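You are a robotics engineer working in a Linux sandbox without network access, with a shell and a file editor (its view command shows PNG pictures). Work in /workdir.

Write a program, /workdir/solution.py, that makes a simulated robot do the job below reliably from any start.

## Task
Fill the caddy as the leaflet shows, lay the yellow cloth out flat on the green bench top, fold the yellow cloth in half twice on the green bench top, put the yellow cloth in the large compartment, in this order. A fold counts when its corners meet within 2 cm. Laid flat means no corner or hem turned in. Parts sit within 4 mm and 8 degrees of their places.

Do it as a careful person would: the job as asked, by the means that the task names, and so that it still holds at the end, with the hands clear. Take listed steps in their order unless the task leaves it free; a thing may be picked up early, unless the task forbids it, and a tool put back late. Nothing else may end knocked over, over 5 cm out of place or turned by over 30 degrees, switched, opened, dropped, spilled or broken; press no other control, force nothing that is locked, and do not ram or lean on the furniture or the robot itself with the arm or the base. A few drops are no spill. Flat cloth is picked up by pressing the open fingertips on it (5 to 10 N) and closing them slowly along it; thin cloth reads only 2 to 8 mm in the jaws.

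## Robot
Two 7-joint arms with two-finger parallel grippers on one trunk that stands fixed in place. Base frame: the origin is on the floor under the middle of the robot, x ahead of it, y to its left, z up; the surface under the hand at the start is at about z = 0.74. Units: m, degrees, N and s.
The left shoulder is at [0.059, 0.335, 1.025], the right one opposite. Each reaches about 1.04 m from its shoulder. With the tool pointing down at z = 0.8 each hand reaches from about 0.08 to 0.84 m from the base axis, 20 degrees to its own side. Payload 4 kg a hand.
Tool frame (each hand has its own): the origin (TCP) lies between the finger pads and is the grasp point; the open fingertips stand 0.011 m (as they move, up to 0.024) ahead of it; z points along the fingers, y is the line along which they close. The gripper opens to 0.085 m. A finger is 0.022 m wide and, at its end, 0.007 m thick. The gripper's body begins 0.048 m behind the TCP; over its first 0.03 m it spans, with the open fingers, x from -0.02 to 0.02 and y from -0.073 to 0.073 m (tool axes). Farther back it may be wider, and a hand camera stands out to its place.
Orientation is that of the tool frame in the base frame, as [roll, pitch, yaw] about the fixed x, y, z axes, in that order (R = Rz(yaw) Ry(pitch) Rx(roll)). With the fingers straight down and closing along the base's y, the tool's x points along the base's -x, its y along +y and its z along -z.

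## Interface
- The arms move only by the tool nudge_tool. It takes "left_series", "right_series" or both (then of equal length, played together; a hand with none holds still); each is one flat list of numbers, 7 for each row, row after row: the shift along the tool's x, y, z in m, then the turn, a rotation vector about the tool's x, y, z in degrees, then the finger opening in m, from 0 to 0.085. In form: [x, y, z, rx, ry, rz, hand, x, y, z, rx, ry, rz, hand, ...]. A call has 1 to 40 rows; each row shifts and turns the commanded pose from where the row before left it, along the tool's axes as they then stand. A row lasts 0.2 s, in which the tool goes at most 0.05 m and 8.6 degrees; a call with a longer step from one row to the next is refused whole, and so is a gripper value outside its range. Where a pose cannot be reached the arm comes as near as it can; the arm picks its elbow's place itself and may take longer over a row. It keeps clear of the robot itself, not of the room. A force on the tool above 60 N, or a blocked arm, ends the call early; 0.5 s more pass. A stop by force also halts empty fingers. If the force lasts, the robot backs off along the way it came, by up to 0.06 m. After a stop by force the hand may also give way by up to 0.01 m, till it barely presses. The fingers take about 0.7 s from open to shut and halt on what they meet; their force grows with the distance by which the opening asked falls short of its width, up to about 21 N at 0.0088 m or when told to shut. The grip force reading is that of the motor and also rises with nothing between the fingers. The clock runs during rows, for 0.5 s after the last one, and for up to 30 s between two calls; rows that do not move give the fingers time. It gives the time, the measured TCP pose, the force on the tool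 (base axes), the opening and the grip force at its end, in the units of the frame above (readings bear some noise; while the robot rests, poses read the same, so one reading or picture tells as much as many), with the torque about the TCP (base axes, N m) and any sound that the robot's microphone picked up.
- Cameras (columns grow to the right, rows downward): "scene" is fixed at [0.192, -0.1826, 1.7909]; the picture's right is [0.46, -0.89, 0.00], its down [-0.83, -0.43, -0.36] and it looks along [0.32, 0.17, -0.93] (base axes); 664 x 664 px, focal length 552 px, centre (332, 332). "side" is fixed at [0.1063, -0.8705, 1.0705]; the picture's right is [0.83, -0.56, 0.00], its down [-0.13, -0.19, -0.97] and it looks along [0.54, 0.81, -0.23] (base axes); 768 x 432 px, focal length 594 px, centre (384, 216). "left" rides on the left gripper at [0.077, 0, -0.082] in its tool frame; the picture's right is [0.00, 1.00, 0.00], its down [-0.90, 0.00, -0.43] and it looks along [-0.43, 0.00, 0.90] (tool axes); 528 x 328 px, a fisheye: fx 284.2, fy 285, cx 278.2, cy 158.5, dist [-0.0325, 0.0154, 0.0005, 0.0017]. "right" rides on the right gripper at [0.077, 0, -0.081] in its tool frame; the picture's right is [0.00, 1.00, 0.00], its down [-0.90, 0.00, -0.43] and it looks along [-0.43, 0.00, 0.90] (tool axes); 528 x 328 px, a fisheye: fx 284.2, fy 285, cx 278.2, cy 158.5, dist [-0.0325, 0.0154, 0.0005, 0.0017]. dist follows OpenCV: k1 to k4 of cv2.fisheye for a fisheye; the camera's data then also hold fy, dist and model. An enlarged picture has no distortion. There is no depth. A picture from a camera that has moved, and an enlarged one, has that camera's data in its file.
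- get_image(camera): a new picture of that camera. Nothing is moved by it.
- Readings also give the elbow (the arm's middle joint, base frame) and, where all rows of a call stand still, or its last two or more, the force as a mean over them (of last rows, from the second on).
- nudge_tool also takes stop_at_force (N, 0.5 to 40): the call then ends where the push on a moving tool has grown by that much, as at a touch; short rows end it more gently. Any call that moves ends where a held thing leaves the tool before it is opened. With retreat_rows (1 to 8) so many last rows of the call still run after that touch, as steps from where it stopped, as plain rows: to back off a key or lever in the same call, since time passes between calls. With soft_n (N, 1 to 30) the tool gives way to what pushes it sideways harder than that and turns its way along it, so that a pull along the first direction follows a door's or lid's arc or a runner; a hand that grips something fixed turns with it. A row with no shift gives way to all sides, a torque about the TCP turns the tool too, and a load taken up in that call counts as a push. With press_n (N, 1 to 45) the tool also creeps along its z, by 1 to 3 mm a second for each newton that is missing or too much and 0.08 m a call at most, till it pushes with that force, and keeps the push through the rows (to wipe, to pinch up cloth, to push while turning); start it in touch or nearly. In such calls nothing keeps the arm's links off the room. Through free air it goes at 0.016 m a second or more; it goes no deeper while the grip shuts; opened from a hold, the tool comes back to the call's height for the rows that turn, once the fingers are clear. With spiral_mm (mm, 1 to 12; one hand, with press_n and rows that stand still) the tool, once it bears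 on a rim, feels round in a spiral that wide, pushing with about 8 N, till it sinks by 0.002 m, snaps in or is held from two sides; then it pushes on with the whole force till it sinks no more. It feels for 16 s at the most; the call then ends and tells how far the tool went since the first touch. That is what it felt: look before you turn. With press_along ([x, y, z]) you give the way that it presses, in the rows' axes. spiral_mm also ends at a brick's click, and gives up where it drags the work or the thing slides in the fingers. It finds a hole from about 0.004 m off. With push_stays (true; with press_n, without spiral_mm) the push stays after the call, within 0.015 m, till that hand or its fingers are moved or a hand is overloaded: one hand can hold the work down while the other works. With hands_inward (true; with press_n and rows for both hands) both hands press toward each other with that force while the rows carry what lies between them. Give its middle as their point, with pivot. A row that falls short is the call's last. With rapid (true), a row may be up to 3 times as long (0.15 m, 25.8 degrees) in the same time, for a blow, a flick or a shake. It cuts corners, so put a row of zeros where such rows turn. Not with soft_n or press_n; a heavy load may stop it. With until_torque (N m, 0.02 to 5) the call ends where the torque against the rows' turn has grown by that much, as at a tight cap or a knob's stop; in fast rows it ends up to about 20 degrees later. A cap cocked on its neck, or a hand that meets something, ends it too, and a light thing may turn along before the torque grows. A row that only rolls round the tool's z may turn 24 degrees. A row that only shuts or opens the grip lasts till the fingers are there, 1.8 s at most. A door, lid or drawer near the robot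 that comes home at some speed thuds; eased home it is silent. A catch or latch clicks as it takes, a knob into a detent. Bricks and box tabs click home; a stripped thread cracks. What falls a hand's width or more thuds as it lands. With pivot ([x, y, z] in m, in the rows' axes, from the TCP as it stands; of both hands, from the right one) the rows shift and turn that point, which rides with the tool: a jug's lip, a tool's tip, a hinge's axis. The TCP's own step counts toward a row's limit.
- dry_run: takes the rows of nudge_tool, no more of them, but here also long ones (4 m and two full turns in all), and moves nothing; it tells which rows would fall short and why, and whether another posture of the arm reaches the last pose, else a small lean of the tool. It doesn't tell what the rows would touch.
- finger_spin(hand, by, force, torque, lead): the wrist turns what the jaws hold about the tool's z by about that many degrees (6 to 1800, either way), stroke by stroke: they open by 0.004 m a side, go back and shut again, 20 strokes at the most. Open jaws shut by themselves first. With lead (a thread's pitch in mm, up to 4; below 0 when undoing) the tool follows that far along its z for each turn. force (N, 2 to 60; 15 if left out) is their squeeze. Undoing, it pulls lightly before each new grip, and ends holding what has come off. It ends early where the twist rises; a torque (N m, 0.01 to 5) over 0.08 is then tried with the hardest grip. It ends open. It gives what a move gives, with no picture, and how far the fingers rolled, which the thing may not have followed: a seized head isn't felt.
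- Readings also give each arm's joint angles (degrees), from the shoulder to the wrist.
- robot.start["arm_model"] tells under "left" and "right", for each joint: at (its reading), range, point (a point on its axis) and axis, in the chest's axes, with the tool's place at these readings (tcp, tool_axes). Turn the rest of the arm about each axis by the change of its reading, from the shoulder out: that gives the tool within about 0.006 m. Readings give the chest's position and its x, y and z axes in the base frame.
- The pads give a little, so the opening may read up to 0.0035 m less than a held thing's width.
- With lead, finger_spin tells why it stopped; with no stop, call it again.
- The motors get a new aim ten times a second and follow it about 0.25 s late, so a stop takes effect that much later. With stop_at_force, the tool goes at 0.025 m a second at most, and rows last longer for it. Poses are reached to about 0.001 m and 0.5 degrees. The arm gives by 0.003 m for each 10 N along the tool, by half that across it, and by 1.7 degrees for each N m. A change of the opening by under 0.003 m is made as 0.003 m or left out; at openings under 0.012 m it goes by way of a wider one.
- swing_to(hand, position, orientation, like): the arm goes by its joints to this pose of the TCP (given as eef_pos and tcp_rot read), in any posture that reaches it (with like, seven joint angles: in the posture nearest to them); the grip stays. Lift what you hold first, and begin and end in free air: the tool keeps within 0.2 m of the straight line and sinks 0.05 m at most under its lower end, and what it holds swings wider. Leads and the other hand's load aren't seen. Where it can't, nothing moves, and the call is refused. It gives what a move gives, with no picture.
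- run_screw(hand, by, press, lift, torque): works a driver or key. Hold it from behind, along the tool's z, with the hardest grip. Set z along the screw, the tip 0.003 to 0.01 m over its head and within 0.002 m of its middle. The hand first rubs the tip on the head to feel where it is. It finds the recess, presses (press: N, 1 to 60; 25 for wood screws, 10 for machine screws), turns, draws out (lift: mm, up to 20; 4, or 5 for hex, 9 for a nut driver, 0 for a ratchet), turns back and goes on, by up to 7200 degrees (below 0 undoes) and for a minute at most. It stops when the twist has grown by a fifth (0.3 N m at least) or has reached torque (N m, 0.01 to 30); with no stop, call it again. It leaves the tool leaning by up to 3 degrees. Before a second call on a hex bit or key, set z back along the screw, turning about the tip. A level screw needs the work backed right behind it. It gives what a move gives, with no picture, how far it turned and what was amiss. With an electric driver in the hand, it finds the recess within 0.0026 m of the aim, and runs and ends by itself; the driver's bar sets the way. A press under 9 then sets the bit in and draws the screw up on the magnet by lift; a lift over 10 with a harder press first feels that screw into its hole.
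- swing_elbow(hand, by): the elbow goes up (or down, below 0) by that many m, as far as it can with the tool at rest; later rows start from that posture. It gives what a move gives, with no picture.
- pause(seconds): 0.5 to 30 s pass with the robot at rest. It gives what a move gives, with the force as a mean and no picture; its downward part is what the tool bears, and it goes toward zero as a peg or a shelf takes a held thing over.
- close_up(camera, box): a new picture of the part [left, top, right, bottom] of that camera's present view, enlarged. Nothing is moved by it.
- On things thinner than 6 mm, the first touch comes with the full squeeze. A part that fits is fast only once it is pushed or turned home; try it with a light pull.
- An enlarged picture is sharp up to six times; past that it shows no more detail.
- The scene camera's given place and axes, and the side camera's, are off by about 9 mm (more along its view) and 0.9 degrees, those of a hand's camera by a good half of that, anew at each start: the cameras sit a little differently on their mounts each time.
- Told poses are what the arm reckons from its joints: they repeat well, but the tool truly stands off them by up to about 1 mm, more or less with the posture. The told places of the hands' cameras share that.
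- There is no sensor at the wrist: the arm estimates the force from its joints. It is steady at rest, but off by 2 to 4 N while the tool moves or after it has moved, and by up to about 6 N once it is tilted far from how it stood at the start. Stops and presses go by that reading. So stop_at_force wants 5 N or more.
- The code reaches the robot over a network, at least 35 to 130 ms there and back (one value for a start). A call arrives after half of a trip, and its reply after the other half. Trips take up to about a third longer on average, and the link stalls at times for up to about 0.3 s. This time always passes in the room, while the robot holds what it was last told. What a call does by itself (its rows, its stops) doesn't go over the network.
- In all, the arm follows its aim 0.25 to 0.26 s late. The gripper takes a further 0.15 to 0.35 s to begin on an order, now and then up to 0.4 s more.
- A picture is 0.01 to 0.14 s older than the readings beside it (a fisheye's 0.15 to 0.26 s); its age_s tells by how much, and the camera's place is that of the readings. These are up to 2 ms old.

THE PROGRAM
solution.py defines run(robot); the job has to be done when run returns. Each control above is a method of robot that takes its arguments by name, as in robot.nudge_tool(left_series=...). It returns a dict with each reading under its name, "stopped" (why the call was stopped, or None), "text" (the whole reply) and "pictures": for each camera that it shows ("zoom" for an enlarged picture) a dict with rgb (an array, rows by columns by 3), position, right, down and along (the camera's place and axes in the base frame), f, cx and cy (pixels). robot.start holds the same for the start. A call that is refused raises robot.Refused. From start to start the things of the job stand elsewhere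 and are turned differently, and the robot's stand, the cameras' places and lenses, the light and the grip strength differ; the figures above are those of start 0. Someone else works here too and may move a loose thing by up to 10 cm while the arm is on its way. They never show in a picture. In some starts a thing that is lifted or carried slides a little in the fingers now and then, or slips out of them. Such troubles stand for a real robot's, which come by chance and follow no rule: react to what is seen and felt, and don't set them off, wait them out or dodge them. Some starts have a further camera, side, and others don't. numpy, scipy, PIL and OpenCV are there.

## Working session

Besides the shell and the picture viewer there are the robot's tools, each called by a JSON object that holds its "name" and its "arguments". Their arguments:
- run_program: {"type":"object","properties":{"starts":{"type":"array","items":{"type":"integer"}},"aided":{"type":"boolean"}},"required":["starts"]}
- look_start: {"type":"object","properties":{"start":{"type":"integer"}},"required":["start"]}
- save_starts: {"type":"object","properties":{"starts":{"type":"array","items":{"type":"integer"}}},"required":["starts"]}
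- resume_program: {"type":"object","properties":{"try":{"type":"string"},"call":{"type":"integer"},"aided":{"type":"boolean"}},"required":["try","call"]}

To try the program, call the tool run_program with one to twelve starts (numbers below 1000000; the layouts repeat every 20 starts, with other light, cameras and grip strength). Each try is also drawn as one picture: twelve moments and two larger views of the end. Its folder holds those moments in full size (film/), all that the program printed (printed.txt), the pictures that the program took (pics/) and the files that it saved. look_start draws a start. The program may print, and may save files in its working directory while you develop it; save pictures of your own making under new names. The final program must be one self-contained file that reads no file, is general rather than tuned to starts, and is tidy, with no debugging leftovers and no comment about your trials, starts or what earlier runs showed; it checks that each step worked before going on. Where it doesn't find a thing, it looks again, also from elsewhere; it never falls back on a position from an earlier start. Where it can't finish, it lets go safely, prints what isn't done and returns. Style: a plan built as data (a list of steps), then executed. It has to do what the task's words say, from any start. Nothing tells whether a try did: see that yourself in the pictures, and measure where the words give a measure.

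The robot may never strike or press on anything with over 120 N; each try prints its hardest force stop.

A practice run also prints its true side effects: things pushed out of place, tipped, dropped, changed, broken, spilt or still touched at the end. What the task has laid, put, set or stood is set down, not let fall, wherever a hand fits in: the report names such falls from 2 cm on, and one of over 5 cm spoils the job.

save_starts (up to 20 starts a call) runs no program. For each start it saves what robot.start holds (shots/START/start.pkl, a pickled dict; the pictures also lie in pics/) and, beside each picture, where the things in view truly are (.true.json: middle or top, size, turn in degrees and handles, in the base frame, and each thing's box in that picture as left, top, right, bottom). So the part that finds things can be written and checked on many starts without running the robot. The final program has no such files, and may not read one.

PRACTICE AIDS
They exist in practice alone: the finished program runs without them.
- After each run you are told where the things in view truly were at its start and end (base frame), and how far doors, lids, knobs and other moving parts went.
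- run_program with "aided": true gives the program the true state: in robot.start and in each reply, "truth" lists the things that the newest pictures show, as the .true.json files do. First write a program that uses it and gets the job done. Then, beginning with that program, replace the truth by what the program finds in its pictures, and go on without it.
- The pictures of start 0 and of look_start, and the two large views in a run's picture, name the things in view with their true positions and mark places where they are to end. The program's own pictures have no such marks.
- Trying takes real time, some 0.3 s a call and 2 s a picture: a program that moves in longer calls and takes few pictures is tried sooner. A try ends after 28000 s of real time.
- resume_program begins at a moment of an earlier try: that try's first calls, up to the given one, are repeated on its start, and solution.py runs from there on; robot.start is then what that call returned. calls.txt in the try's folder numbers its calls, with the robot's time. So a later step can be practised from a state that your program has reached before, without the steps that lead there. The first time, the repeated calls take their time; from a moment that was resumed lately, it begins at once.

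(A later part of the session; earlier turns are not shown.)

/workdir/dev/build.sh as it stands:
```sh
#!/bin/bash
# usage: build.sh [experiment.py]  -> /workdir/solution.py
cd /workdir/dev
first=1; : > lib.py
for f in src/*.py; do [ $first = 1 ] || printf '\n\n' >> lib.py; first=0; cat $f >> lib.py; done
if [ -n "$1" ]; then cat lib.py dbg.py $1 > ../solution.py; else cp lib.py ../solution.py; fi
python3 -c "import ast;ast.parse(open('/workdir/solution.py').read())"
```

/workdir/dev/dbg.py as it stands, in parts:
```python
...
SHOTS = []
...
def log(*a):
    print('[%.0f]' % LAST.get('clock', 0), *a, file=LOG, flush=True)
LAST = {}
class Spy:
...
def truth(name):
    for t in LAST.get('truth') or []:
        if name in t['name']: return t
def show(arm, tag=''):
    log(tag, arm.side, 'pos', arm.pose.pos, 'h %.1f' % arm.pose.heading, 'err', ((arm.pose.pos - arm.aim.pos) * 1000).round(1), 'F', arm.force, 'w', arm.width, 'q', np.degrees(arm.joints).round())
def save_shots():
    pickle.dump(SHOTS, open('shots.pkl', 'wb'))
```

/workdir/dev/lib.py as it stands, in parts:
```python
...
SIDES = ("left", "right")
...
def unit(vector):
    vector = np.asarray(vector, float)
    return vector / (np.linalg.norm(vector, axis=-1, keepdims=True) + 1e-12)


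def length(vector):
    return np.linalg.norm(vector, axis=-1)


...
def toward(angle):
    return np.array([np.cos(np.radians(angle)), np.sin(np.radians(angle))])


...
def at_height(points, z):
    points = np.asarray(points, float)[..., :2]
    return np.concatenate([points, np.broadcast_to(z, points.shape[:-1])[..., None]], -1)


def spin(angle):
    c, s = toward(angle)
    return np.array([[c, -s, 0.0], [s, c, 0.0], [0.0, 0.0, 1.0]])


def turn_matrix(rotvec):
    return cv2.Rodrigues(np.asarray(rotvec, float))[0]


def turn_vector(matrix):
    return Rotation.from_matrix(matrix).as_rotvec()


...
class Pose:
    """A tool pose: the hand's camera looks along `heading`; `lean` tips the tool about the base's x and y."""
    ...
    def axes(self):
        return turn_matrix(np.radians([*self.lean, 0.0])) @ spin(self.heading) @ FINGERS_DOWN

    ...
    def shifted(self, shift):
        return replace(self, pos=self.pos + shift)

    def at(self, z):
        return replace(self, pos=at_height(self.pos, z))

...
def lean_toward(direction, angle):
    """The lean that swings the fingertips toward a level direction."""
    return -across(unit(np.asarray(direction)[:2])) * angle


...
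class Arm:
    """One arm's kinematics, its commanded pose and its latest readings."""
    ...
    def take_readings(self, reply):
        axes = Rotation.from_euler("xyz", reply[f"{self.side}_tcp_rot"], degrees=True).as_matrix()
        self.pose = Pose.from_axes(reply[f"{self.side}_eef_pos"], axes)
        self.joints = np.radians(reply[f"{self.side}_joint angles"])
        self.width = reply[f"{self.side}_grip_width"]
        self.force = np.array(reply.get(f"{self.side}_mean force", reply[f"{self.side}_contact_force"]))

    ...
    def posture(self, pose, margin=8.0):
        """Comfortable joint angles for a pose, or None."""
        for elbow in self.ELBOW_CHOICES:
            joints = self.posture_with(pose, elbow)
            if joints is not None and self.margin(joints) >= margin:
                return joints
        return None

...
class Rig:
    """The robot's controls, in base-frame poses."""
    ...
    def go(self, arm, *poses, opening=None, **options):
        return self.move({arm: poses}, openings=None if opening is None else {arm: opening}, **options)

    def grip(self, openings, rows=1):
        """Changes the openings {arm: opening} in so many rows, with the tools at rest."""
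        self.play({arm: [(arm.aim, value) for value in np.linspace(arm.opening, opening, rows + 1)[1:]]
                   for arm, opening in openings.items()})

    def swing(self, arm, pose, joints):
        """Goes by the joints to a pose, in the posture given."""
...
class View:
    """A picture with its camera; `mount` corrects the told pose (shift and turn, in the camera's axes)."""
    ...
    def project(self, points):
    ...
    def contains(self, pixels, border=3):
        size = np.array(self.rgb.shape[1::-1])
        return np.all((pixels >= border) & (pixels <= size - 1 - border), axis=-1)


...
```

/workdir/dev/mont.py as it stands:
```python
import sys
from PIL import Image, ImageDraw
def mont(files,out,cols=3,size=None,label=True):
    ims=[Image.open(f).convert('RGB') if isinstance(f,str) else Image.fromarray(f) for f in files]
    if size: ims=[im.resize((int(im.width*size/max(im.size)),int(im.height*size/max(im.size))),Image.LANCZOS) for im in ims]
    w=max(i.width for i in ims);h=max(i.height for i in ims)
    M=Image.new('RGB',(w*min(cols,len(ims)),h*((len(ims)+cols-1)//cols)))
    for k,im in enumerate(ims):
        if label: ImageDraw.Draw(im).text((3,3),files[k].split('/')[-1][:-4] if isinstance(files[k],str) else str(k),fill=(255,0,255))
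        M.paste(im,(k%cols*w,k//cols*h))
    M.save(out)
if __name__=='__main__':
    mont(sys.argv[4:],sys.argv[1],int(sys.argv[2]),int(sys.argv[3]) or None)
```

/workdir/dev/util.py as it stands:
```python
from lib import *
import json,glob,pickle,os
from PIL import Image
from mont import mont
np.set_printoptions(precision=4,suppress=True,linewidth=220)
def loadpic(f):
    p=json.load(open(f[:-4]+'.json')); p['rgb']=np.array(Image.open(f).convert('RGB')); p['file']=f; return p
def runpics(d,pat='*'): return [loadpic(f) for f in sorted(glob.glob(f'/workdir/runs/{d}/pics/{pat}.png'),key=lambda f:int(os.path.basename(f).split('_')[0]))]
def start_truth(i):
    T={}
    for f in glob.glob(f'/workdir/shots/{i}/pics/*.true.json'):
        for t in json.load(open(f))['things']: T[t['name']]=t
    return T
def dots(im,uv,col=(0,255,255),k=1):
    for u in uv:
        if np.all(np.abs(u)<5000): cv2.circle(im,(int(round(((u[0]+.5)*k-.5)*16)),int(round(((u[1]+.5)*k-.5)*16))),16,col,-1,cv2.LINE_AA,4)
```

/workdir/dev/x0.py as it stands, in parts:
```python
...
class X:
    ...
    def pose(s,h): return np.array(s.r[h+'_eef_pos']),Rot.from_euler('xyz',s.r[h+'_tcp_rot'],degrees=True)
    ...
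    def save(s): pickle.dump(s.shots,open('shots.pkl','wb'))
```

View /workdir/my/a.png

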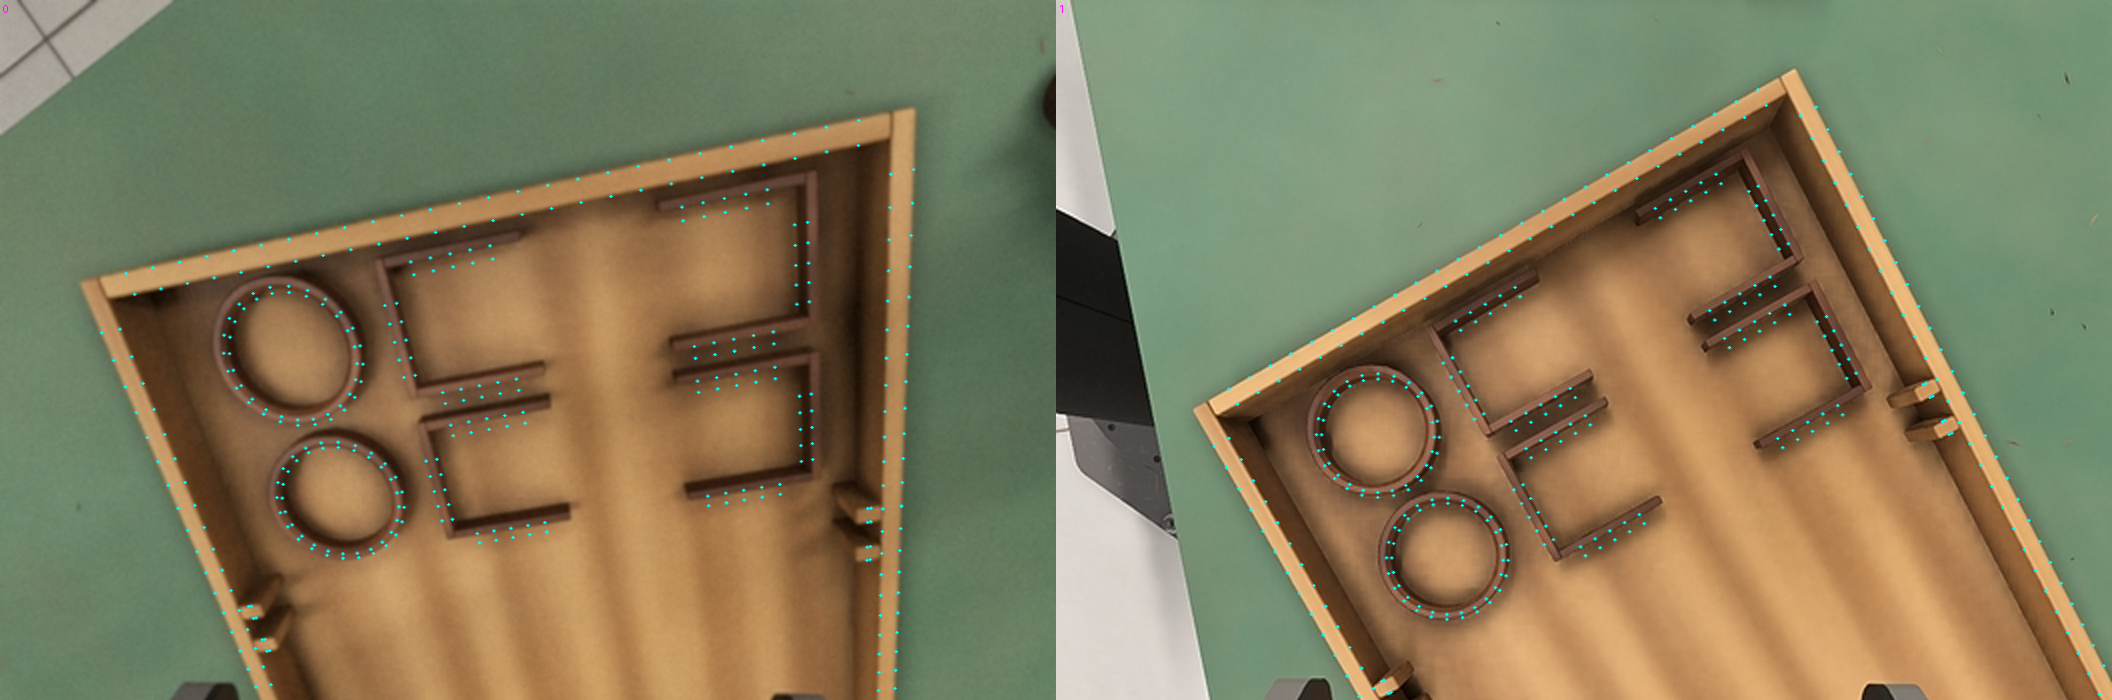

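```bash
cd /workdir/dev; cat > /tmp/b.py <<'EOF'
import sys; sys.path.insert(0,'/workdir/dev')
from util import *
M,C,g=pickle.load(open('/tmp/ba.pkl','rb'))
res=0.0002
xs=np.arange(-0.118,0.118,res); ys=np.arange(-0.175,-0.038,res)[::-1]
X,Y=np.meshgrid(xs,ys)
def avg(z):
    out=[]
    for si,d in enumerate(('005_start4','005_start17')):
        for p in runpics(d,'*zoom')[3:18]:
            if p['f']>380: continue
            v=View(p,M[si]); P=np.stack([X,Y,X*0+z],-1)@spin(np.degrees(C[si][2])).T+[*C[si][:2],0]
            uv=v.project(P); im=cv2.remap(v.rgb,uv.astype(np.float32),None,cv2.INTER_CUBIC).astype(np.float32)
            im[~(v.contains(uv)&(uv[...,1]<330))]=np.nan; out.append(im)
    return np.nanmean(out,0)
for z in (0.754,0.756,0.758,0.760):
    a=avg(z); gm=ndimage.gaussian_gradient_magnitude(np.nan_to_num(a[...,0]),1.5)
    print(z,(gm[100:600,100:1080]**2).mean())
    if z==0.758: A=a
def prof(p,c,lab):
    d=ndimage.gaussian_filter1d(p,1.0,order=1); 
    print(lab,[(round(c[i]*1000,1),round(float(d[i]),1)) for i in range(1,len(d)-1) if abs(d[i])>0.9 and abs(d[i])>=abs(d[i-1]) and abs(d[i])>=abs(d[i+1])])
def band(v,lo,hi): return (v>lo)&(v<hi)
np.set_printoptions(legacy='1.25')
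prof(np.nanmean(A[band(ys,-.095,-.08)][...,0],0),xs,'x row1')
prof(np.nanmean(A[band(ys,-.143,-.133)][...,0],0),xs,'x row2')
prof(np.nanmean(A[:,band(xs,0,.02)][...,0],1),ys,'y pockets')
prof(np.nanmean(A[:,band(xs,.066,.070)][...,0],1),ys,'y rings')
B=avg(0.770)
prof(np.nanmean(B[:,band(xs,.102,.106)][...,0],1)[:130],ys,'y slot')
prof(np.nanmean(B[band(ys,-.060,-.058)][...,0],0),xs,'x slot')
Image.fromarray(np.nan_to_num(A).clip(0,255).astype(np.uint8)).save('/workdir/my/a.png')
EOF
python3 /tmp/b.py 2>&1 | grep -v -i warn
```

```text
0.754 4.7802806
0.756 4.5576735
0.758 3.3839083
0.76 2.487521
x row1 [(-117.0, -1.1), (-113.6, -7.8), (-110.4, -2.7), (-107.6, -2.6), (-106.2, -2.3), (-103.2, 2.7), (-100.4, 1.9), (-93.4, -1.4), (-90.2, -5.6), (-86.6, 3.4), (-84.0, 3.0), (-81.4, 1.4), (-79.4, 1.2), (-78.6, 1.2), (-76.2, 1.1), (24.0, -1.4), (25.8, -3.2), (27.6, -2.5), (28.6, -3.2), (30.8, 5.8), (32.6, -1.2), (33.4, 1.6), (35.6, 1.1), (39.6, -2.3), (41.0, -2.1), (42.4, -2.5), (45.2, 6.5), (47.4, -3.1), (49.2, 1.1), (52.8, 1.8), (79.6, -3.2), (81.4, -2.6), (85.4, 4.0), (87.4, 5.0), (89.2, -2.7), (91.0, 1.1), (99.2, -1.9), (101.4, -1.9), (102.6, -1.9), (111.2, 4.3), (113.6, 7.4), (117.2, -3.4)]
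x row2 [(-116.6, 1.1), (-113.6, -9.8), (-110.4, -3.0), (-108.2, -2.6), (-106.2, -1.3), (-103.2, 2.5), (-100.8, 1.5), (-92.6, 1.3), (-90.2, -5.8), (-86.8, 4.0), (-84.2, 2.5), (-82.4, 1.1), (-75.2, 0.9), (-74.8, 0.9), (-74.4, 0.9), (23.8, -1.4), (25.8, -2.9), (27.6, -2.1), (28.8, -2.6), (30.8, 5.7), (32.6, -1.0), (33.4, 1.1), (34.2, -1.1), (35.6, 0.9), (39.4, -2.2), (41.2, -2.0), (42.4, -2.5), (45.0, 7.4), (47.4, -4.5), (48.8, 1.7), (52.8, 1.6), (79.8, -3.5), (82.4, -2.4), (85.4, 3.9), (87.6, 5.8), (89.4, -3.8), (91.0, 1.0), (99.0, -1.4), (99.8, -1.4), (101.2, -1.5), (102.6, -1.7), (111.2, 4.5), (113.6, 9.4), (115.8, 2.7), (117.2, -4.2)]
y pockets [(-63.6, -1.8), (-65.2, -2.3), (-67.6, -1.5), (-70.6, -3.6), (-72.2, 2.7), (-75.0, 3.2), (-101.6, -1.8), (-103.4, -2.8), (-105.0, -2.2), (-107.6, 3.5), (-110.4, -5.5), (-118.6, 8.0), (-121.6, -1.9), (-123.8, 2.2), (-152.2, -2.7), (-153.8, -3.0), (-155.4, -3.4), (-158.0, 3.6), (-161.0, -4.7), (-165.8, 4.6), (-169.6, 6.1), (-172.6, -1.2), (-174.8, -3.3)]
y rings [(-61.8, -1.5), (-64.4, -2.0), (-65.8, -3.0), (-67.4, 1.7), (-68.8, -6.1), (-71.0, -1.1), (-72.6, 2.3), (-73.8, 2.8), (-75.0, 3.0), (-99.6, -1.3), (-104.0, -2.9), (-105.6, -2.8), (-108.2, -1.3), (-109.4, 6.9), (-111.4, -6.2), (-115.2, 0.9), (-117.6, 8.0), (-119.6, -5.2), (-120.8, 2.2), (-124.0, 2.6), (-128.6, 1.0), (-150.8, -1.9), (-153.6, -2.9), (-154.6, -3.6), (-158.0, 3.3), (-160.4, 0.9), (-162.2, -7.1), (-166.4, 5.6), (-169.6, 7.1), (-172.6, -2.1), (-174.8, -3.2)]
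y slot [(-40.0, -1.0), (-42.6, 20.7), (-47.4, -18.4), (-56.6, 24.5), (-61.4, -18.8)]
x slot [(-113.8, 17.0), (-108.6, -11.9), (-107.6, 8.4), (-100.2, -12.7), (-94.0, 1.4), (-92.0, 1.8), (-90.8, 1.8), (-84.0, 1.3), (83.6, -1.0), (85.8, 0.9), (86.6, -1.0), (87.2, -1.0), (88.6, -1.3), (90.6, -2.5), (100.2, 13.3), (107.6, -12.0), (108.6, 12.3), (113.8, -18.3)]
```

View /workdir/my/a.png

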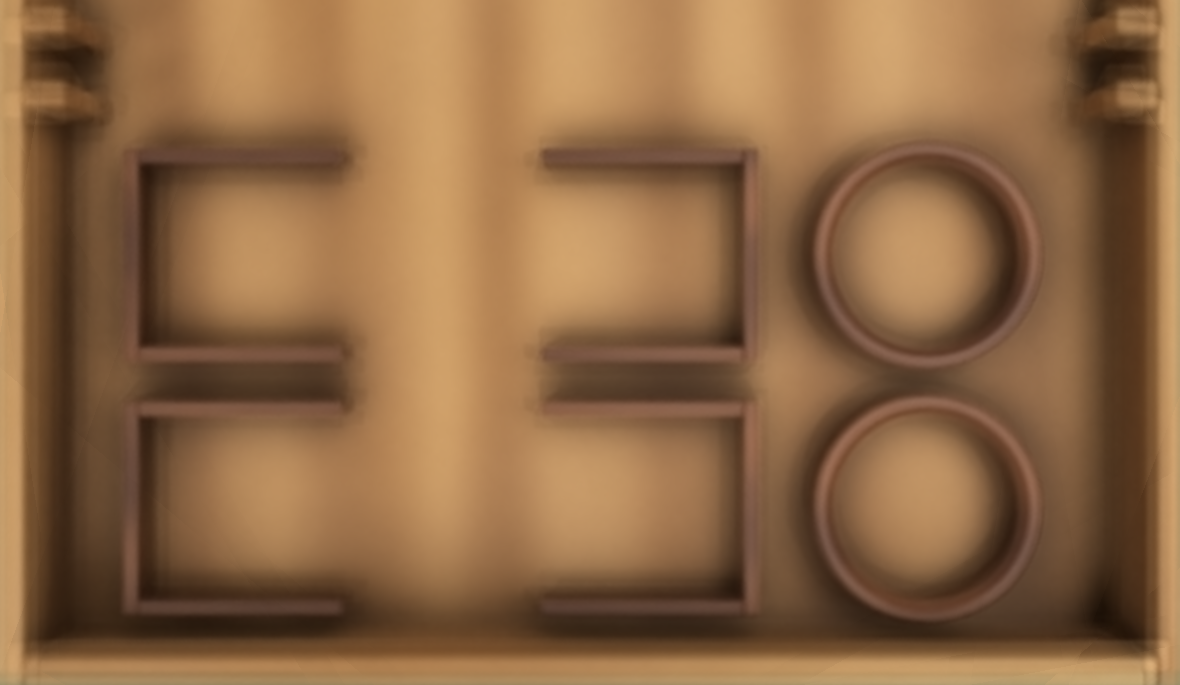

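```bash
cd /workdir/dev; sed -i 's/for z in (0.754,0.756,0.758,0.760)/for z in (0.752,0.753,0.754,0.755,0.756)/; s/if z==0.758/if z==0.754/; s/abs(d\[i\])>0.9/abs(d[i])>3.5/' /tmp/b.py; python3 /tmp/b.py 2>&1 | grep -v -i warn | head -9
```

```text
0.752 4.0310726
0.753 4.453087
0.754 4.7802806
0.755 4.859191
0.756 4.5576735
x row1 [(-115.4, -6.2), (-95.0, -3.7), (-91.8, -8.5), (-88.6, 4.0), (31.6, 9.0), (34.6, 4.5), (46.0, 8.7), (48.2, -4.8), (87.0, 5.6), (88.8, 6.0), (90.6, -4.1), (112.2, 3.5), (115.4, 6.3)]
x row2 [(-115.2, -7.9), (-111.0, -3.6), (-91.8, -8.6), (-88.4, 5.1), (31.4, 8.9), (45.8, 10.1), (48.2, -5.8), (82.0, -3.6), (87.0, 5.0), (88.8, 6.2), (90.8, -5.1), (112.2, 3.6), (115.4, 8.0)]
y pockets [(-66.8, -3.9), (-69.8, -6.0), (-71.2, 3.7), (-73.4, 3.6), (-108.0, 6.8), (-110.4, -6.9), (-119.0, 10.5), (-121.2, -3.8), (-156.6, -3.7), (-159.4, 5.4), (-161.8, -4.8), (-166.0, 4.4), (-166.8, 3.9), (-170.2, 5.0)]
y rings [(-65.6, -6.1), (-66.6, 5.4), (-68.4, -6.3), (-109.6, 7.6), (-111.6, -8.2), (-117.8, 10.4), (-120.0, -7.0), (-121.2, 4.5), (-155.0, -3.6), (-159.2, 5.3), (-163.0, -7.5), (-166.0, 4.6), (-166.8, 4.1), (-170.2, 5.7), (-171.2, 4.7)]
```

View /workdir/my/a.png

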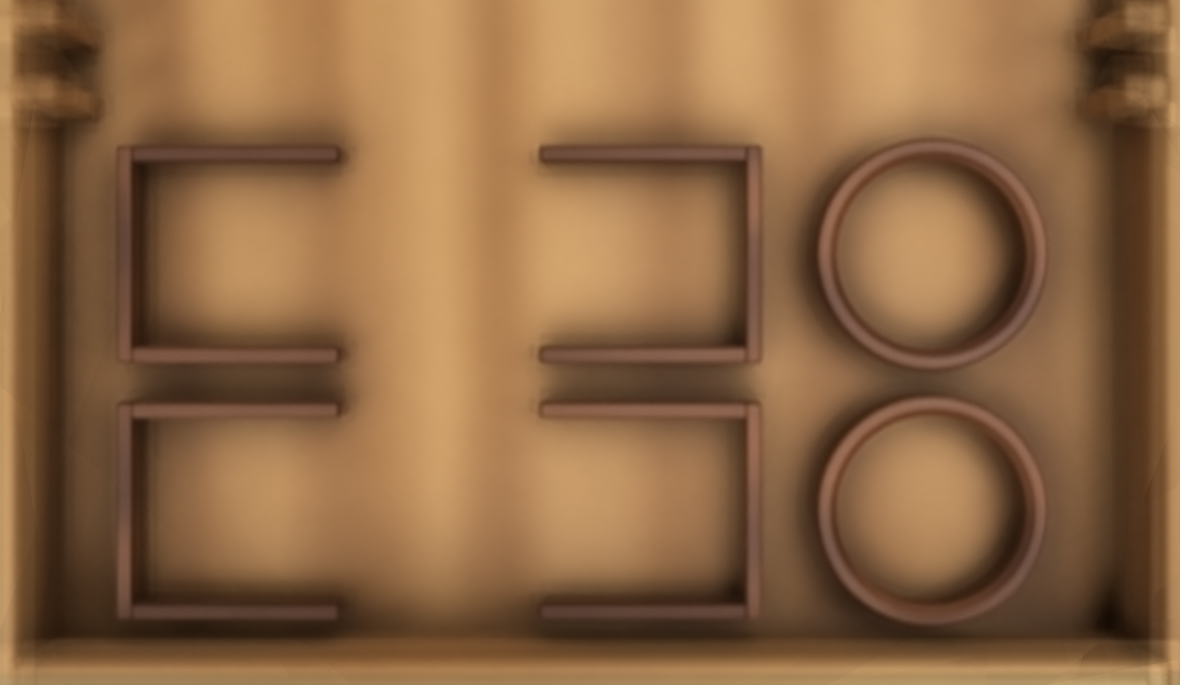

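```bash
cd /workdir/dev
cat > /tmp/c.py <<'EOF'
import sys; sys.path.insert(0,'/workdir/dev')
from util import *
M,C,g=pickle.load(open('/tmp/ba.pkl','rb'))
TM={}
for side in SIDES:
    L=[]
    for i in range(20):
        s=pickle.load(open(f'/workdir/shots/{i}/start.pkl','rb')); a=Arm(side,s); v=View(s['pictures'][side])
        L.append(np.r_[a.pose.axes.T@(v.origin-a.pose.pos),turn_vector(a.pose.axes.T@v.axes)])
    L=np.array(L); print(side,L.mean(0),L.std(0)); TM[side]=L.mean(0); print(turn_matrix(L.mean(0)[3:]))
pickle.dump(TM,open('/tmp/tm.pkl','wb'))
def toolpic(p,side):
    p=dict(p); A=turn_matrix(TM[side][3:]); p['position']=TM[side][:3]; p['right'],p['down'],p['along']=A.T; return p
def box(y0,y1,x0,x1,z0,z1):
    P=[]
    for s in (1,-1):
        for a,b in [((x1,y0,z0),(x1,y0,z1)),((x1,y1,z0),(x1,y1,z1)),((x1,y0,z1),(x1,y1,z1)),((x1,y0,z0),(x1,y1,z0)),((x0,y0,z1),(x1,y0,z1)),((x0,y0,z0),(x0,y0,z1))]:
            P+=list(np.linspace(a,b,10)*[1,s,1])
    return np.array(P)
ims=[]
for si,d in enumerate(('005_start4','005_start17')):
    ps=runpics(d,'*zoom')
    for k,(y0,z1) in enumerate(((.0425,.011),(.02,.021),(0,.024))):
        v=View(toolpic(ps[k],'right'),M[si]); im=(255*(v.rgb/255.)**0.6).astype(np.uint8); im=cv2.resize(im,None,fx=2,fy=2,interpolation=cv2.INTER_CUBIC)
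        dots(im,v.project(box(y0,y0+.007,-.011,.011,z1-.0375,z1)),k=2)
        if k<2: ims.append(im[330:730] if k==0 else im[80:680])
mont(ims,'/workdir/my/a.png',2)
EOF
python3 /tmp/c.py
```

```text
left [ 0.0769  0.     -0.0813 -0.3487 -0.3486  1.5421] [0.0009 0.0004 0.0012 0.0011 0.0013 0.0007]
[[ 0.0004 -0.9028 -0.4301]
 [ 1.      0.0004  0.0001]
 [ 0.0001 -0.4301  0.9028]]
right [ 0.0769 -0.     -0.0808 -0.3488 -0.3487  1.5422] [0.0005 0.0005 0.0002 0.001  0.0015 0.0009]
[[ 0.0003 -0.9027 -0.4302]
 [ 1.      0.0003  0.0002]
 [-0.     -0.4302  0.9027]]
```

View /workdir/my/a.png

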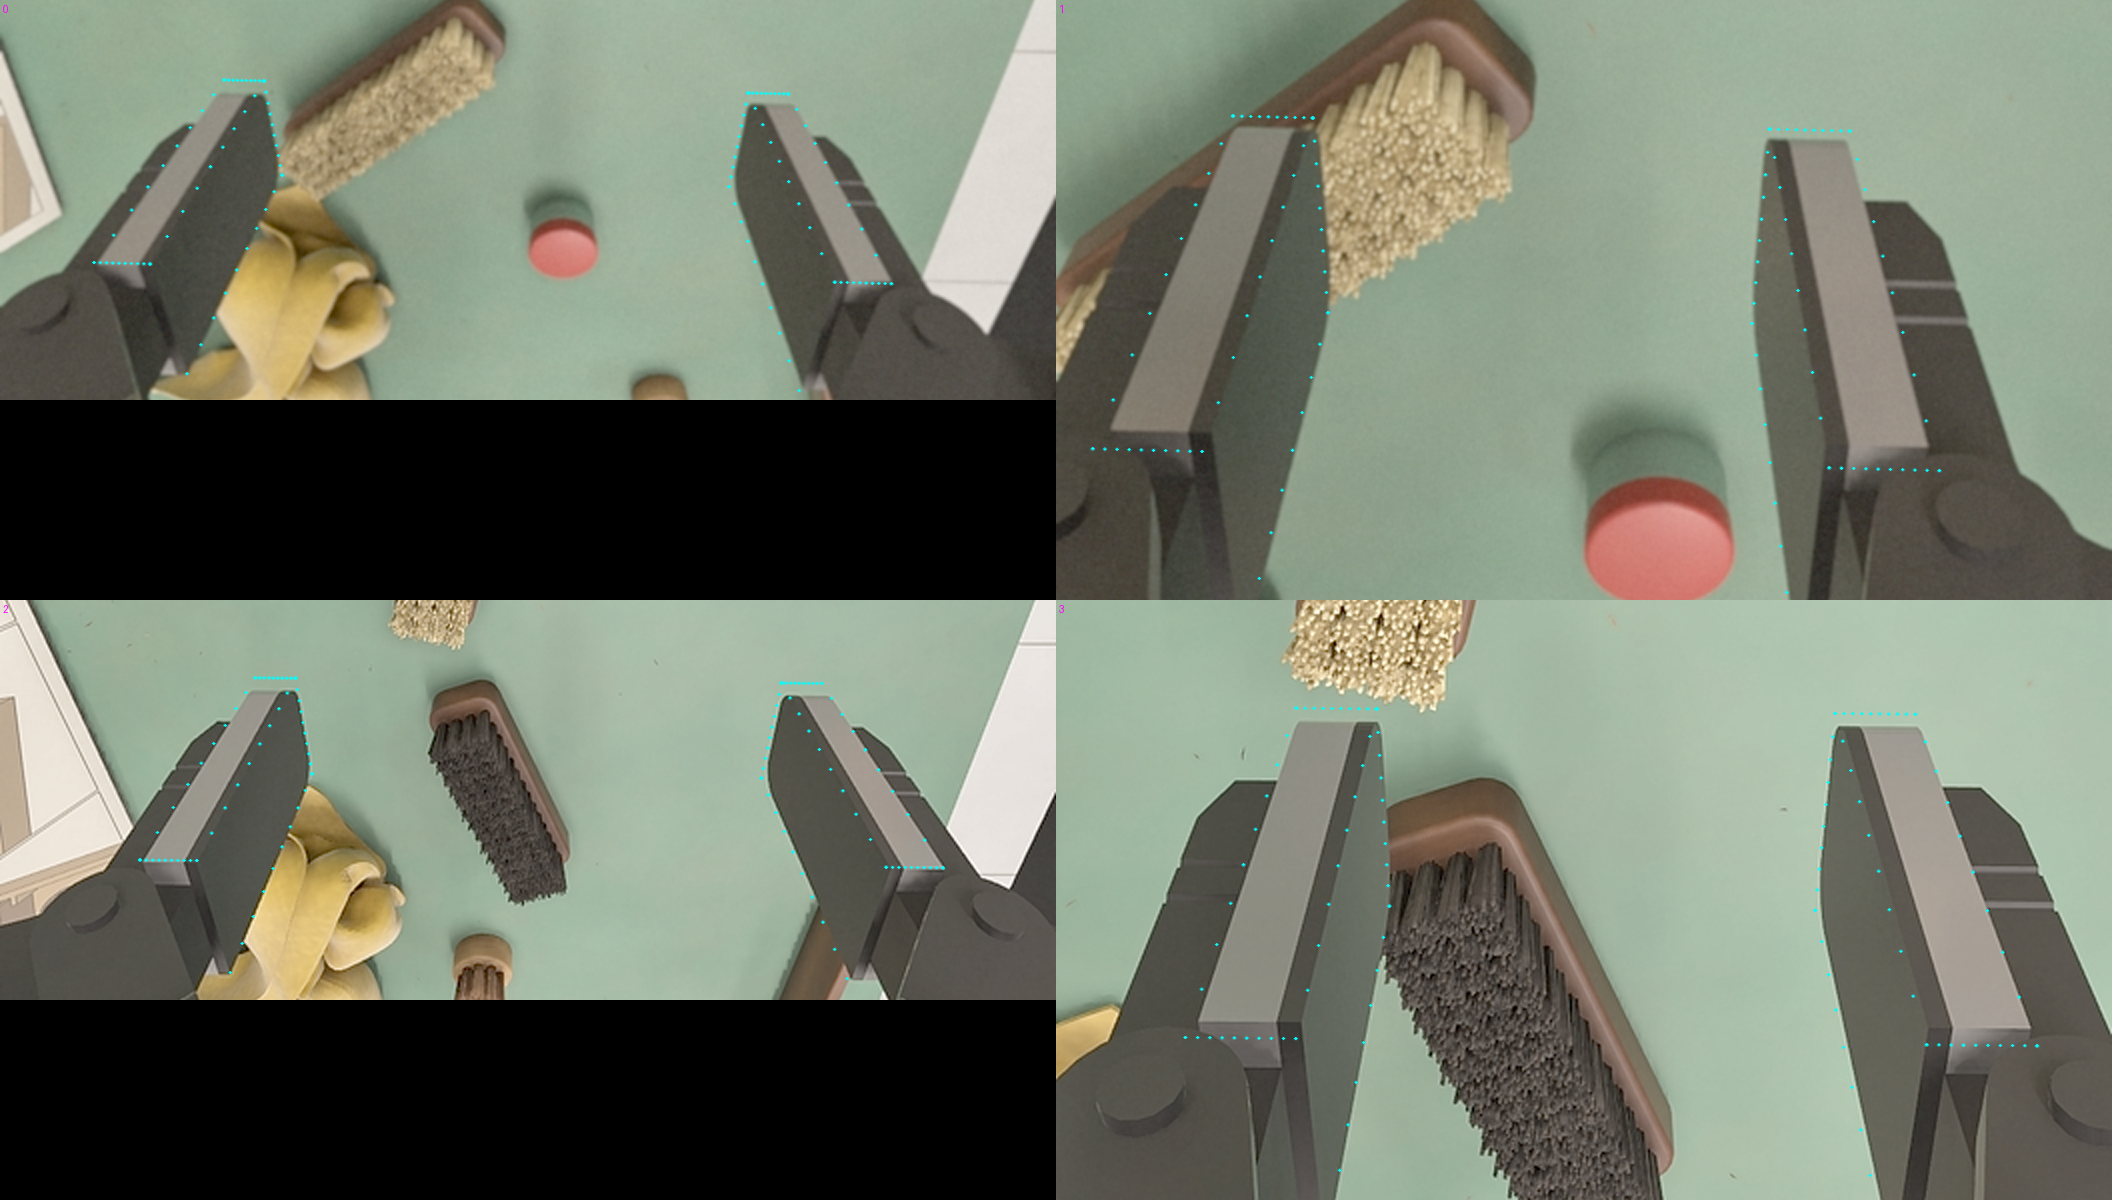

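```bash
cd /workdir/dev; cat > /tmp/d.py <<'EOF'
import sys; sys.path.insert(0,'/workdir/dev')
from util import *
S=pickle.load(open('/workdir/runs/003_start2/shots.pkl','rb'))
st=pickle.load(open('/workdir/shots/2/start.pkl','rb'))
for side in SIDES:
    a=Arm(side,st); v=View(st['pictures'][side]); print('start',side,a.pose.axes.T@(v.origin-a.pose.pos))
    for s in S:
        if s['cam']==side:
            a.take_readings(s['read']); v=View(s['pic']); print(side,a.pose.axes.T@(v.origin-a.pose.pos),turn_vector(a.pose.axes.T@v.axes))
for i in (0,1,3,4,17):
    st=pickle.load(open(f'/workdir/shots/{i}/start.pkl','rb'))
    for side in SIDES:
        a=Arm(side,st); v=View(st['pictures'][side]); print(i,side,a.pose.axes.T@(v.origin-a.pose.pos),end=' ')
    print()
EOF
python3 /tmp/d.py
```

```text
start left [ 0.0769  0.0004 -0.0819]
left [ 0.0771  0.0005 -0.0819] [-0.3488 -0.3499  1.5435]
left [ 0.0772  0.0004 -0.0815] [-0.3486 -0.3486  1.5421]
left [ 0.0772  0.0007 -0.0819] [-0.3487 -0.3495  1.5415]
left [ 0.0774  0.0004 -0.0818] [-0.3488 -0.3499  1.5433]
left [ 0.0778 -0.     -0.0811] [-0.3536 -0.3526  1.5427]
start right [ 0.0764 -0.0006 -0.0804]
right [ 0.0767 -0.0006 -0.0808] [-0.3481 -0.3489  1.5428]
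right [ 0.0768 -0.0004 -0.0808] [-0.3483 -0.35    1.5425]
right [ 0.0775 -0.0005 -0.0809] [-0.3481 -0.3495  1.5423]
right [ 0.0775 -0.0005 -0.081 ] [-0.3475 -0.3496  1.5425]
right [ 0.0775 -0.0006 -0.0808] [-0.3485 -0.3485  1.5418]
right [ 0.0775 -0.0006 -0.0808] [-0.3485 -0.3485  1.5418]
right [ 0.0763  0.0007 -0.0808] [-0.3488 -0.3479  1.5409]
right [ 0.0764  0.0006 -0.0809] [-0.3489 -0.3474  1.5401]
0 left [ 0.0771 -0.0004 -0.0815] 0 right [ 0.0767  0.0004 -0.0808] 
1 left [ 0.0766  0.0004 -0.0815] 1 right [ 0.0775 -0.0005 -0.0809] 
3 left [ 0.0768  0.0004 -0.0816] 3 right [ 0.0774 -0.0004 -0.0804] 
4 left [ 0.0773 -0.     -0.0816] 4 right [ 0.076   0.0002 -0.0808] 
17 left [ 0.077  -0.0002 -0.0815] 17 right [ 0.0767  0.0005 -0.0811] 
```

```bash
cd /workdir/dev
cat > e3.py <<'EOF'
def park(rig,arm):
    p=Pose(arm.shoulder+[0.13,arm.sign*0.29,0.10],arm.sign*110)
    rig.swing(arm,p,arm.posture(p))
def view_pose(target,dist,heading,pitch=0):
    p=Pose(np.zeros(3),heading,lean_toward(toward(heading),pitch))
    along=p.axes@unit([-0.30,0,0.95])
    return p.shifted(target-dist*along-p.axes@[0.077,0,-0.082])
def tip(w): return -0.0367+np.sqrt(0.0605**2-(w/2-0.0052)**2)
def run(robot):
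  robot=Spy(robot); rig=Rig(robot)
  def shot(arm,box,tag):
      robot.close_up(camera=arm.side,box=box); SHOTS[-1]['tag']=tag
  try:
    for arm in rig.arms.values(): park(rig,arm)
    T={t['name']:t for t in robot.start['truth']}
    c=np.array(T['wooden caddy']['centre']); yaw=T['wooden caddy']['yaw']
    pk=c+spin(yaw)@[0,-0.10,0]
    for arm in (rig.right,rig.left):
        g=np.array(T['green bench top']['top'])
        rig.go(arm,Pose(np.array([g[0]-0.15,arm.sign*0.35,1.05]),arm.sign*90))
        home=Pose(np.array([g[0]-0.18,arm.sign*0.05,1.0]),arm.sign*270)
        rig.go(arm,home,still=3)
        shot(arm,[70,180,218,328],'f0'); shot(arm,[338,180,486,328],'f1')
        for h in (20,100,190,290):
            for tgt,d,pitch in ((c,0.40,10),(pk,0.24,0),(pk,0.26,-22),(pk,0.3,22)):
                p=view_pose(tgt,d,arm.sign*h,pitch)
                if d<0.35 and toward(arm.sign*h)[0]<-0.5 and pk[0]>g[0]-0.05: continue
                if arm.posture(p) is None: continue
                try: rig.go(arm,p,still=3)
                except Trouble as e: log(e); continue
                if length(arm.pose.pos-p.pos)<0.01:
                    shot(arm,[130,0,426,296] if d>0.3 else [120,0,436,316],'caddy')
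        rig.go(arm,home)
        if arm is rig.right: park(rig,arm)
    for n,hs,w in (('divider',(0.016,),0.008),('cream shoe brush',(0.005,0.026),0.035),('black shoe brush',(0.026,),0.035),('round dauber',(0.004,0.02),0.036),('red wax tin',(0.010,),0.036)):
        t=T[n]; p=np.array(t['centre']); yaw=t['yaw'] if 'r'!=n[0] else 90
        if n=='divider': hh=0
        ps=[Pose(at_height(p,0.88),yaw+k) for k in (0,180)]
        ps=[q for q in ps if arm.posture(q,25) is not None and arm.posture(q.at(0.77),8) is not None]
        if not ps: continue
        q=ps[0]
        if n=='divider': q=q.shifted(q.axes@[0.035,0,0])
        rig.go(arm,q.at(0.92),opening=0.085)
        rig.go(arm,q.at(0.86).shifted(q.axes@[-0.03,0,0]),still=3); shot(arm,[130,0,426,296],'over '+n)
        for h in hs:
            rig.go(arm,q.at(0.83),opening=w+0.025)
            rig.go(arm,q.at(0.74+h+tip(w)),speed=0.1,still=1)
            rig.grip({arm:0.0}); show(arm,f'{n} {h} gripped'); log(LAST['left_finger_force'])
            rig.go(arm,q.at(0.74+h+tip(w)+0.04),speed=0.1,still=2)
            shot(arm,[130,0,426,296],'held '+n); log(truth(n), arm.width)
            rig.go(arm,q.at(0.74+h+tip(w)+0.005),speed=0.1)
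            s=rig.go(arm,q.at(0.74+h+tip(w)-0.004),speed=0.01,stop_at_force=5); show(arm,'down')
            rig.grip({arm:w+0.02})
            rig.go(arm,q.at(0.83),speed=0.1)
        rig.go(arm,q.at(0.92))
  finally: save_shots()
EOF
./build.sh e3.py
```

```text
(no output)
```

{"name": "run_program", "arguments": {"starts": [1,7,16], "aided": true}}

```text
start 1: the program ran to its end; ended at 220 s after 119 calls; force stops 0; side effects: none; picture: runs/006_start1/film.png
truly, at the start (base frame, m): wooden caddy middle [0.545, -0.225, 0.755], turned -17.0 degrees; divider middle [0.344, 0.277, 0.758], turned -97.0 degrees; cream shoe brush middle [0.54, 0.05, 0.759], turned 87.0 degrees; black shoe brush middle [0.375, 0.109, 0.759], turned 164.0 degrees; round dauber middle [0.487, 0.207, 0.758], turned 11.0 degrees; red wax tin middle [0.355, 0.504, 0.752], turned -139.0 degrees; yellow cloth middle [0.608, 0.293, 0.762], its own corners [[0.59, 0.291, 0.741], [0.63, 0.202, 0.742], [0.544, 0.363, 0.753], [0.584, 0.399, 0.742]], 18% lying open; green bench top top [0.63, 0.0, 0.74], turned -90.0 degrees; large compartment top [0.562, -0.168, 0.746], turned -17.0 degrees; shoe care set leaflet middle [0.824, 0.038, 0.873], turned -88.0 degrees
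truly, at the end (base frame, m): wooden caddy middle [0.545, -0.225, 0.755], turned -17.0 degrees; divider middle [0.344, 0.277, 0.758], turned -97.0 degrees; cream shoe brush middle [0.541, 0.05, 0.759], turned 88.0 degrees; black shoe brush middle [0.376, 0.11, 0.759], turned 164.0 degrees; round dauber middle [0.488, 0.207, 0.758], turned 11.0 degrees; red wax tin middle [0.356, 0.504, 0.752], turned -139.0 degrees; yellow cloth middle [0.608, 0.293, 0.762], its own corners [[0.59, 0.291, 0.741], [0.63, 0.202, 0.742], [0.544, 0.363, 0.753], [0.584, 0.399, 0.742]], 18% lying open; green bench top top [0.63, 0.0, 0.74], turned -90.0 degrees; large compartment top [0.562, -0.168, 0.746], turned -17.0 degrees

start 7: the program ran to its end; ended at 208 s after 109 calls; force stops 0; side effects: none; picture: runs/006_start7/film.png
truly, at the start (base frame, m): wooden caddy middle [0.634, -0.155, 0.755], turned 9.0 degrees; divider middle [0.409, 0.334, 0.758], turned -89.0 degrees; cream shoe brush middle [0.526, 0.324, 0.759], turned -16.0 degrees; black shoe brush middle [0.636, 0.492, 0.759], turned 177.0 degrees; round dauber middle [0.547, 0.156, 0.758], turned -104.0 degrees; red wax tin middle [0.359, 0.349, 0.752], turned 160.0 degrees; yellow cloth middle [0.661, 0.291, 0.762], its own corners [[0.645, 0.314, 0.741], [0.663, 0.199, 0.742], [0.606, 0.305, 0.756], [0.615, 0.393, 0.741]], 19% lying open; green bench top top [0.68, 0.05, 0.74], turned -90.0 degrees; large compartment top [0.625, -0.097, 0.746], turned 9.0 degrees
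truly, at the end (base frame, m): wooden caddy middle [0.634, -0.155, 0.755], turned 9.0 degrees; divider middle [0.409, 0.334, 0.758], turned -89.0 degrees; cream shoe brush middle [0.526, 0.323, 0.759], turned -16.0 degrees; black shoe brush middle [0.636, 0.493, 0.759], turned 177.0 degrees; round dauber middle [0.547, 0.156, 0.758], turned -103.0 degrees; red wax tin middle [0.359, 0.349, 0.752], turned 160.0 degrees; yellow cloth middle [0.661, 0.291, 0.762], its own corners [[0.645, 0.314, 0.741], [0.663, 0.199, 0.742], [0.606, 0.305, 0.756], [0.615, 0.393, 0.741]], 19% lying open; green bench top top [0.68, 0.05, 0.74], turned -90.0 degrees; large compartment top [0.625, -0.097, 0.746], turned 9.0 degrees; shoe care set leaflet middle [0.913, -0.028, 0.873], turned -89.0 degrees

start 16: the program ran to its end; ended at 199 s after 111 calls; force stops 0; side effects: none; picture: runs/006_start16/film.png
truly, at the start (base frame, m): wooden caddy middle [0.564, -0.247, 0.755], turned 14.0 degrees; divider middle [0.38, 0.322, 0.758], turned -102.0 degrees; cream shoe brush middle [0.629, 0.061, 0.759], turned -87.0 degrees; black shoe brush middle [0.383, 0.103, 0.759], turned 30.0 degrees; round dauber middle [0.471, 0.265, 0.758], turned -41.0 degrees; red wax tin middle [0.427, 0.553, 0.752], turned 56.0 degrees; yellow cloth middle [0.638, 0.288, 0.759], its own corners [[0.618, 0.305, 0.741], [0.627, 0.179, 0.743], [0.754, 0.353, 0.749], [0.637, 0.409, 0.742]], 24% lying open; green bench top top [0.63, 0.0, 0.74], turned -90.0 degrees; large compartment top [0.549, -0.19, 0.746], turned 14.0 degrees
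truly, at the end (base frame, m): wooden caddy middle [0.564, -0.247, 0.755], turned 14.0 degrees; divider middle [0.38, 0.322, 0.758], turned -102.0 degrees; cream shoe brush middle [0.63, 0.06, 0.759], turned -88.0 degrees; black shoe brush middle [0.384, 0.102, 0.759], turned 30.0 degrees; round dauber middle [0.472, 0.266, 0.758], turned -41.0 degrees; red wax tin middle [0.428, 0.553, 0.752], turned 57.0 degrees; yellow cloth middle [0.638, 0.288, 0.759], its own corners [[0.618, 0.305, 0.741], [0.627, 0.179, 0.743], [0.754, 0.353, 0.749], [0.637, 0.409, 0.742]], 24% lying open; green bench top top [0.63, 0.0, 0.74], turned -90.0 degrees; large compartment top [0.549, -0.19, 0.746], turned 14.0 degrees
```

```bash
cd /workdir; cut -c1-170 runs/006_start1/log.txt; cd dev; python3 -c "
from util import *
S=pickle.load(open('/workdir/runs/006_start1/shots.pkl','rb'))
mont([s['pic']['rgb'] for s in S if s['tag'][:4] in('over','held')],'/workdir/my/a.png',4,400)"
```

```text
[135] cream shoe brush 0.005 gripped left pos [0.5405 0.05   0.769 ] h 86.8 err [0.5 0.  1.5] F [ 0.04 -1.35  0.05] w 0.0349 q [  6.  61. -47.  81.  48.  59.  30.]
[135] 36.9
[136] {'name': 'cream shoe brush', 'centre': [0.541, 0.05, 0.799], 'size': [0.12, 0.035, 0.038], 'yaw': 87.0, 'tilt': 0, 'foot_top_z': [0.78, 0.818]} 0.0349
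[139] down left pos [0.5406 0.05   0.7689] h 86.8 err [0. 0. 0.] F [-1.1 -0.3 -0.1] w 0.0349 q [  6.  61. -47.  81.  48.  59.  30.]
[147] cream shoe brush 0.026 gripped left pos [0.5395 0.0505 0.7887] h 87.3 err [-0.5  0.5  0.2] F [-0.87 -1.46  0.25] w 0.0314 q [  6.  58. -47.  81.  46.  60.  30.]
[147] 36.6
[148] {'name': 'cream shoe brush', 'centre': [0.54, 0.049, 0.799], 'size': [0.12, 0.035, 0.038], 'yaw': 88.0, 'tilt': 0, 'foot_top_z': [0.78, 0.818]} 0.0314
[151] down left pos [0.54   0.0504 0.7887] h 87.3 err [0. 0. 0.] F [ 0.1 -1.7  0.9] w 0.0314 q [  6.  59. -47.  81.  46.  61.  30.]
[164] black shoe brush 0.026 gripped left pos [0.3742 0.1094 0.7888] h 163.6 err [-0.8  0.4  0.3] F [-1.01  0.61 -0.3 ] w 0.0307 q [ 15.  38. -29. 117.  32.  33. -50.]
[164] 36.4
[166] {'name': 'black shoe brush', 'centre': [0.375, 0.109, 0.799], 'size': [0.12, 0.035, 0.038], 'yaw': 164.0, 'tilt': 0, 'foot_top_z': [0.78, 0.818]} 0.0307
[168] down left pos [0.3748 0.1091 0.7891] h 163.6 err [0. 0. 0.] F [ 0.1 -1.6  0.6] w 0.0307 q [ 15.  38. -28. 117.  32.  33. -49.]
[181] round dauber 0.004 gripped left pos [0.4863 0.2075 0.7664] h 90.2 err [-0.7  0.5 -0. ] F [-0.18 -1.1  -0.55] w 0.0352 q [-12.  50. -43. 106.  49.  45.  31.]
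[181] 36.7
[183] {'name': 'round dauber', 'centre': [0.487, 0.207, 0.798], 'size': [0.036, 0.036, 0.036], 'yaw': 11.0, 'tilt': 0, 'foot_top_z': [0.78, 0.816]} 0.0352
[186] down left pos [0.4866 0.2079 0.7661] h 90.2 err [0. 0. 0.] F [-0.4 -1.1  0.2] w 0.0352 q [-11.  50. -43. 106.  48.  44.  32.]
[193] round dauber 0.02 gripped left pos [0.487  0.207  0.7823] h 90.2 err [ 0.   0.  -0.1] F [ 0.    0.05 -0.02] w 0.0314 q [-12.  48. -44. 105.  46.  46.  34.]
[193] 36.6
[195] {'name': 'round dauber', 'centre': [0.487, 0.207, 0.798], 'size': [0.036, 0.036, 0.036], 'yaw': 11.0, 'tilt': 0, 'foot_top_z': [0.78, 0.816]} 0.0314
[198] down left pos [0.4868 0.2068 0.7824] h 90.2 err [0. 0. 0.] F [-0.4 -1.4  1.5] w 0.0314 q [-12.  49. -44. 105.  46.  46.  33.]
[211] red wax tin 0.01 gripped left pos [0.3559 0.5049 0.7723] h 89.8 err [ 0.9  0.9 -0.1] F [ 0.39 -1.4   0.03] w 0.0355 q [-62.  43. -44. 125.  55.  35.  67.]
[211] 36.5
[213] {'name': 'red wax tin', 'centre': [0.356, 0.504, 0.792], 'size': [0.036, 0.036, 0.024], 'yaw': -139.0, 'tilt': 0, 'foot_top_z': [0.78, 0.804]} 0.0355
[216] down left pos [0.3558 0.5046 0.7721] h 89.8 err [0. 0. 0.] F [-0.8 -0.2  0.1] w 0.0355 q [-62.  43. -44. 125.  56.  35.  66.]
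```

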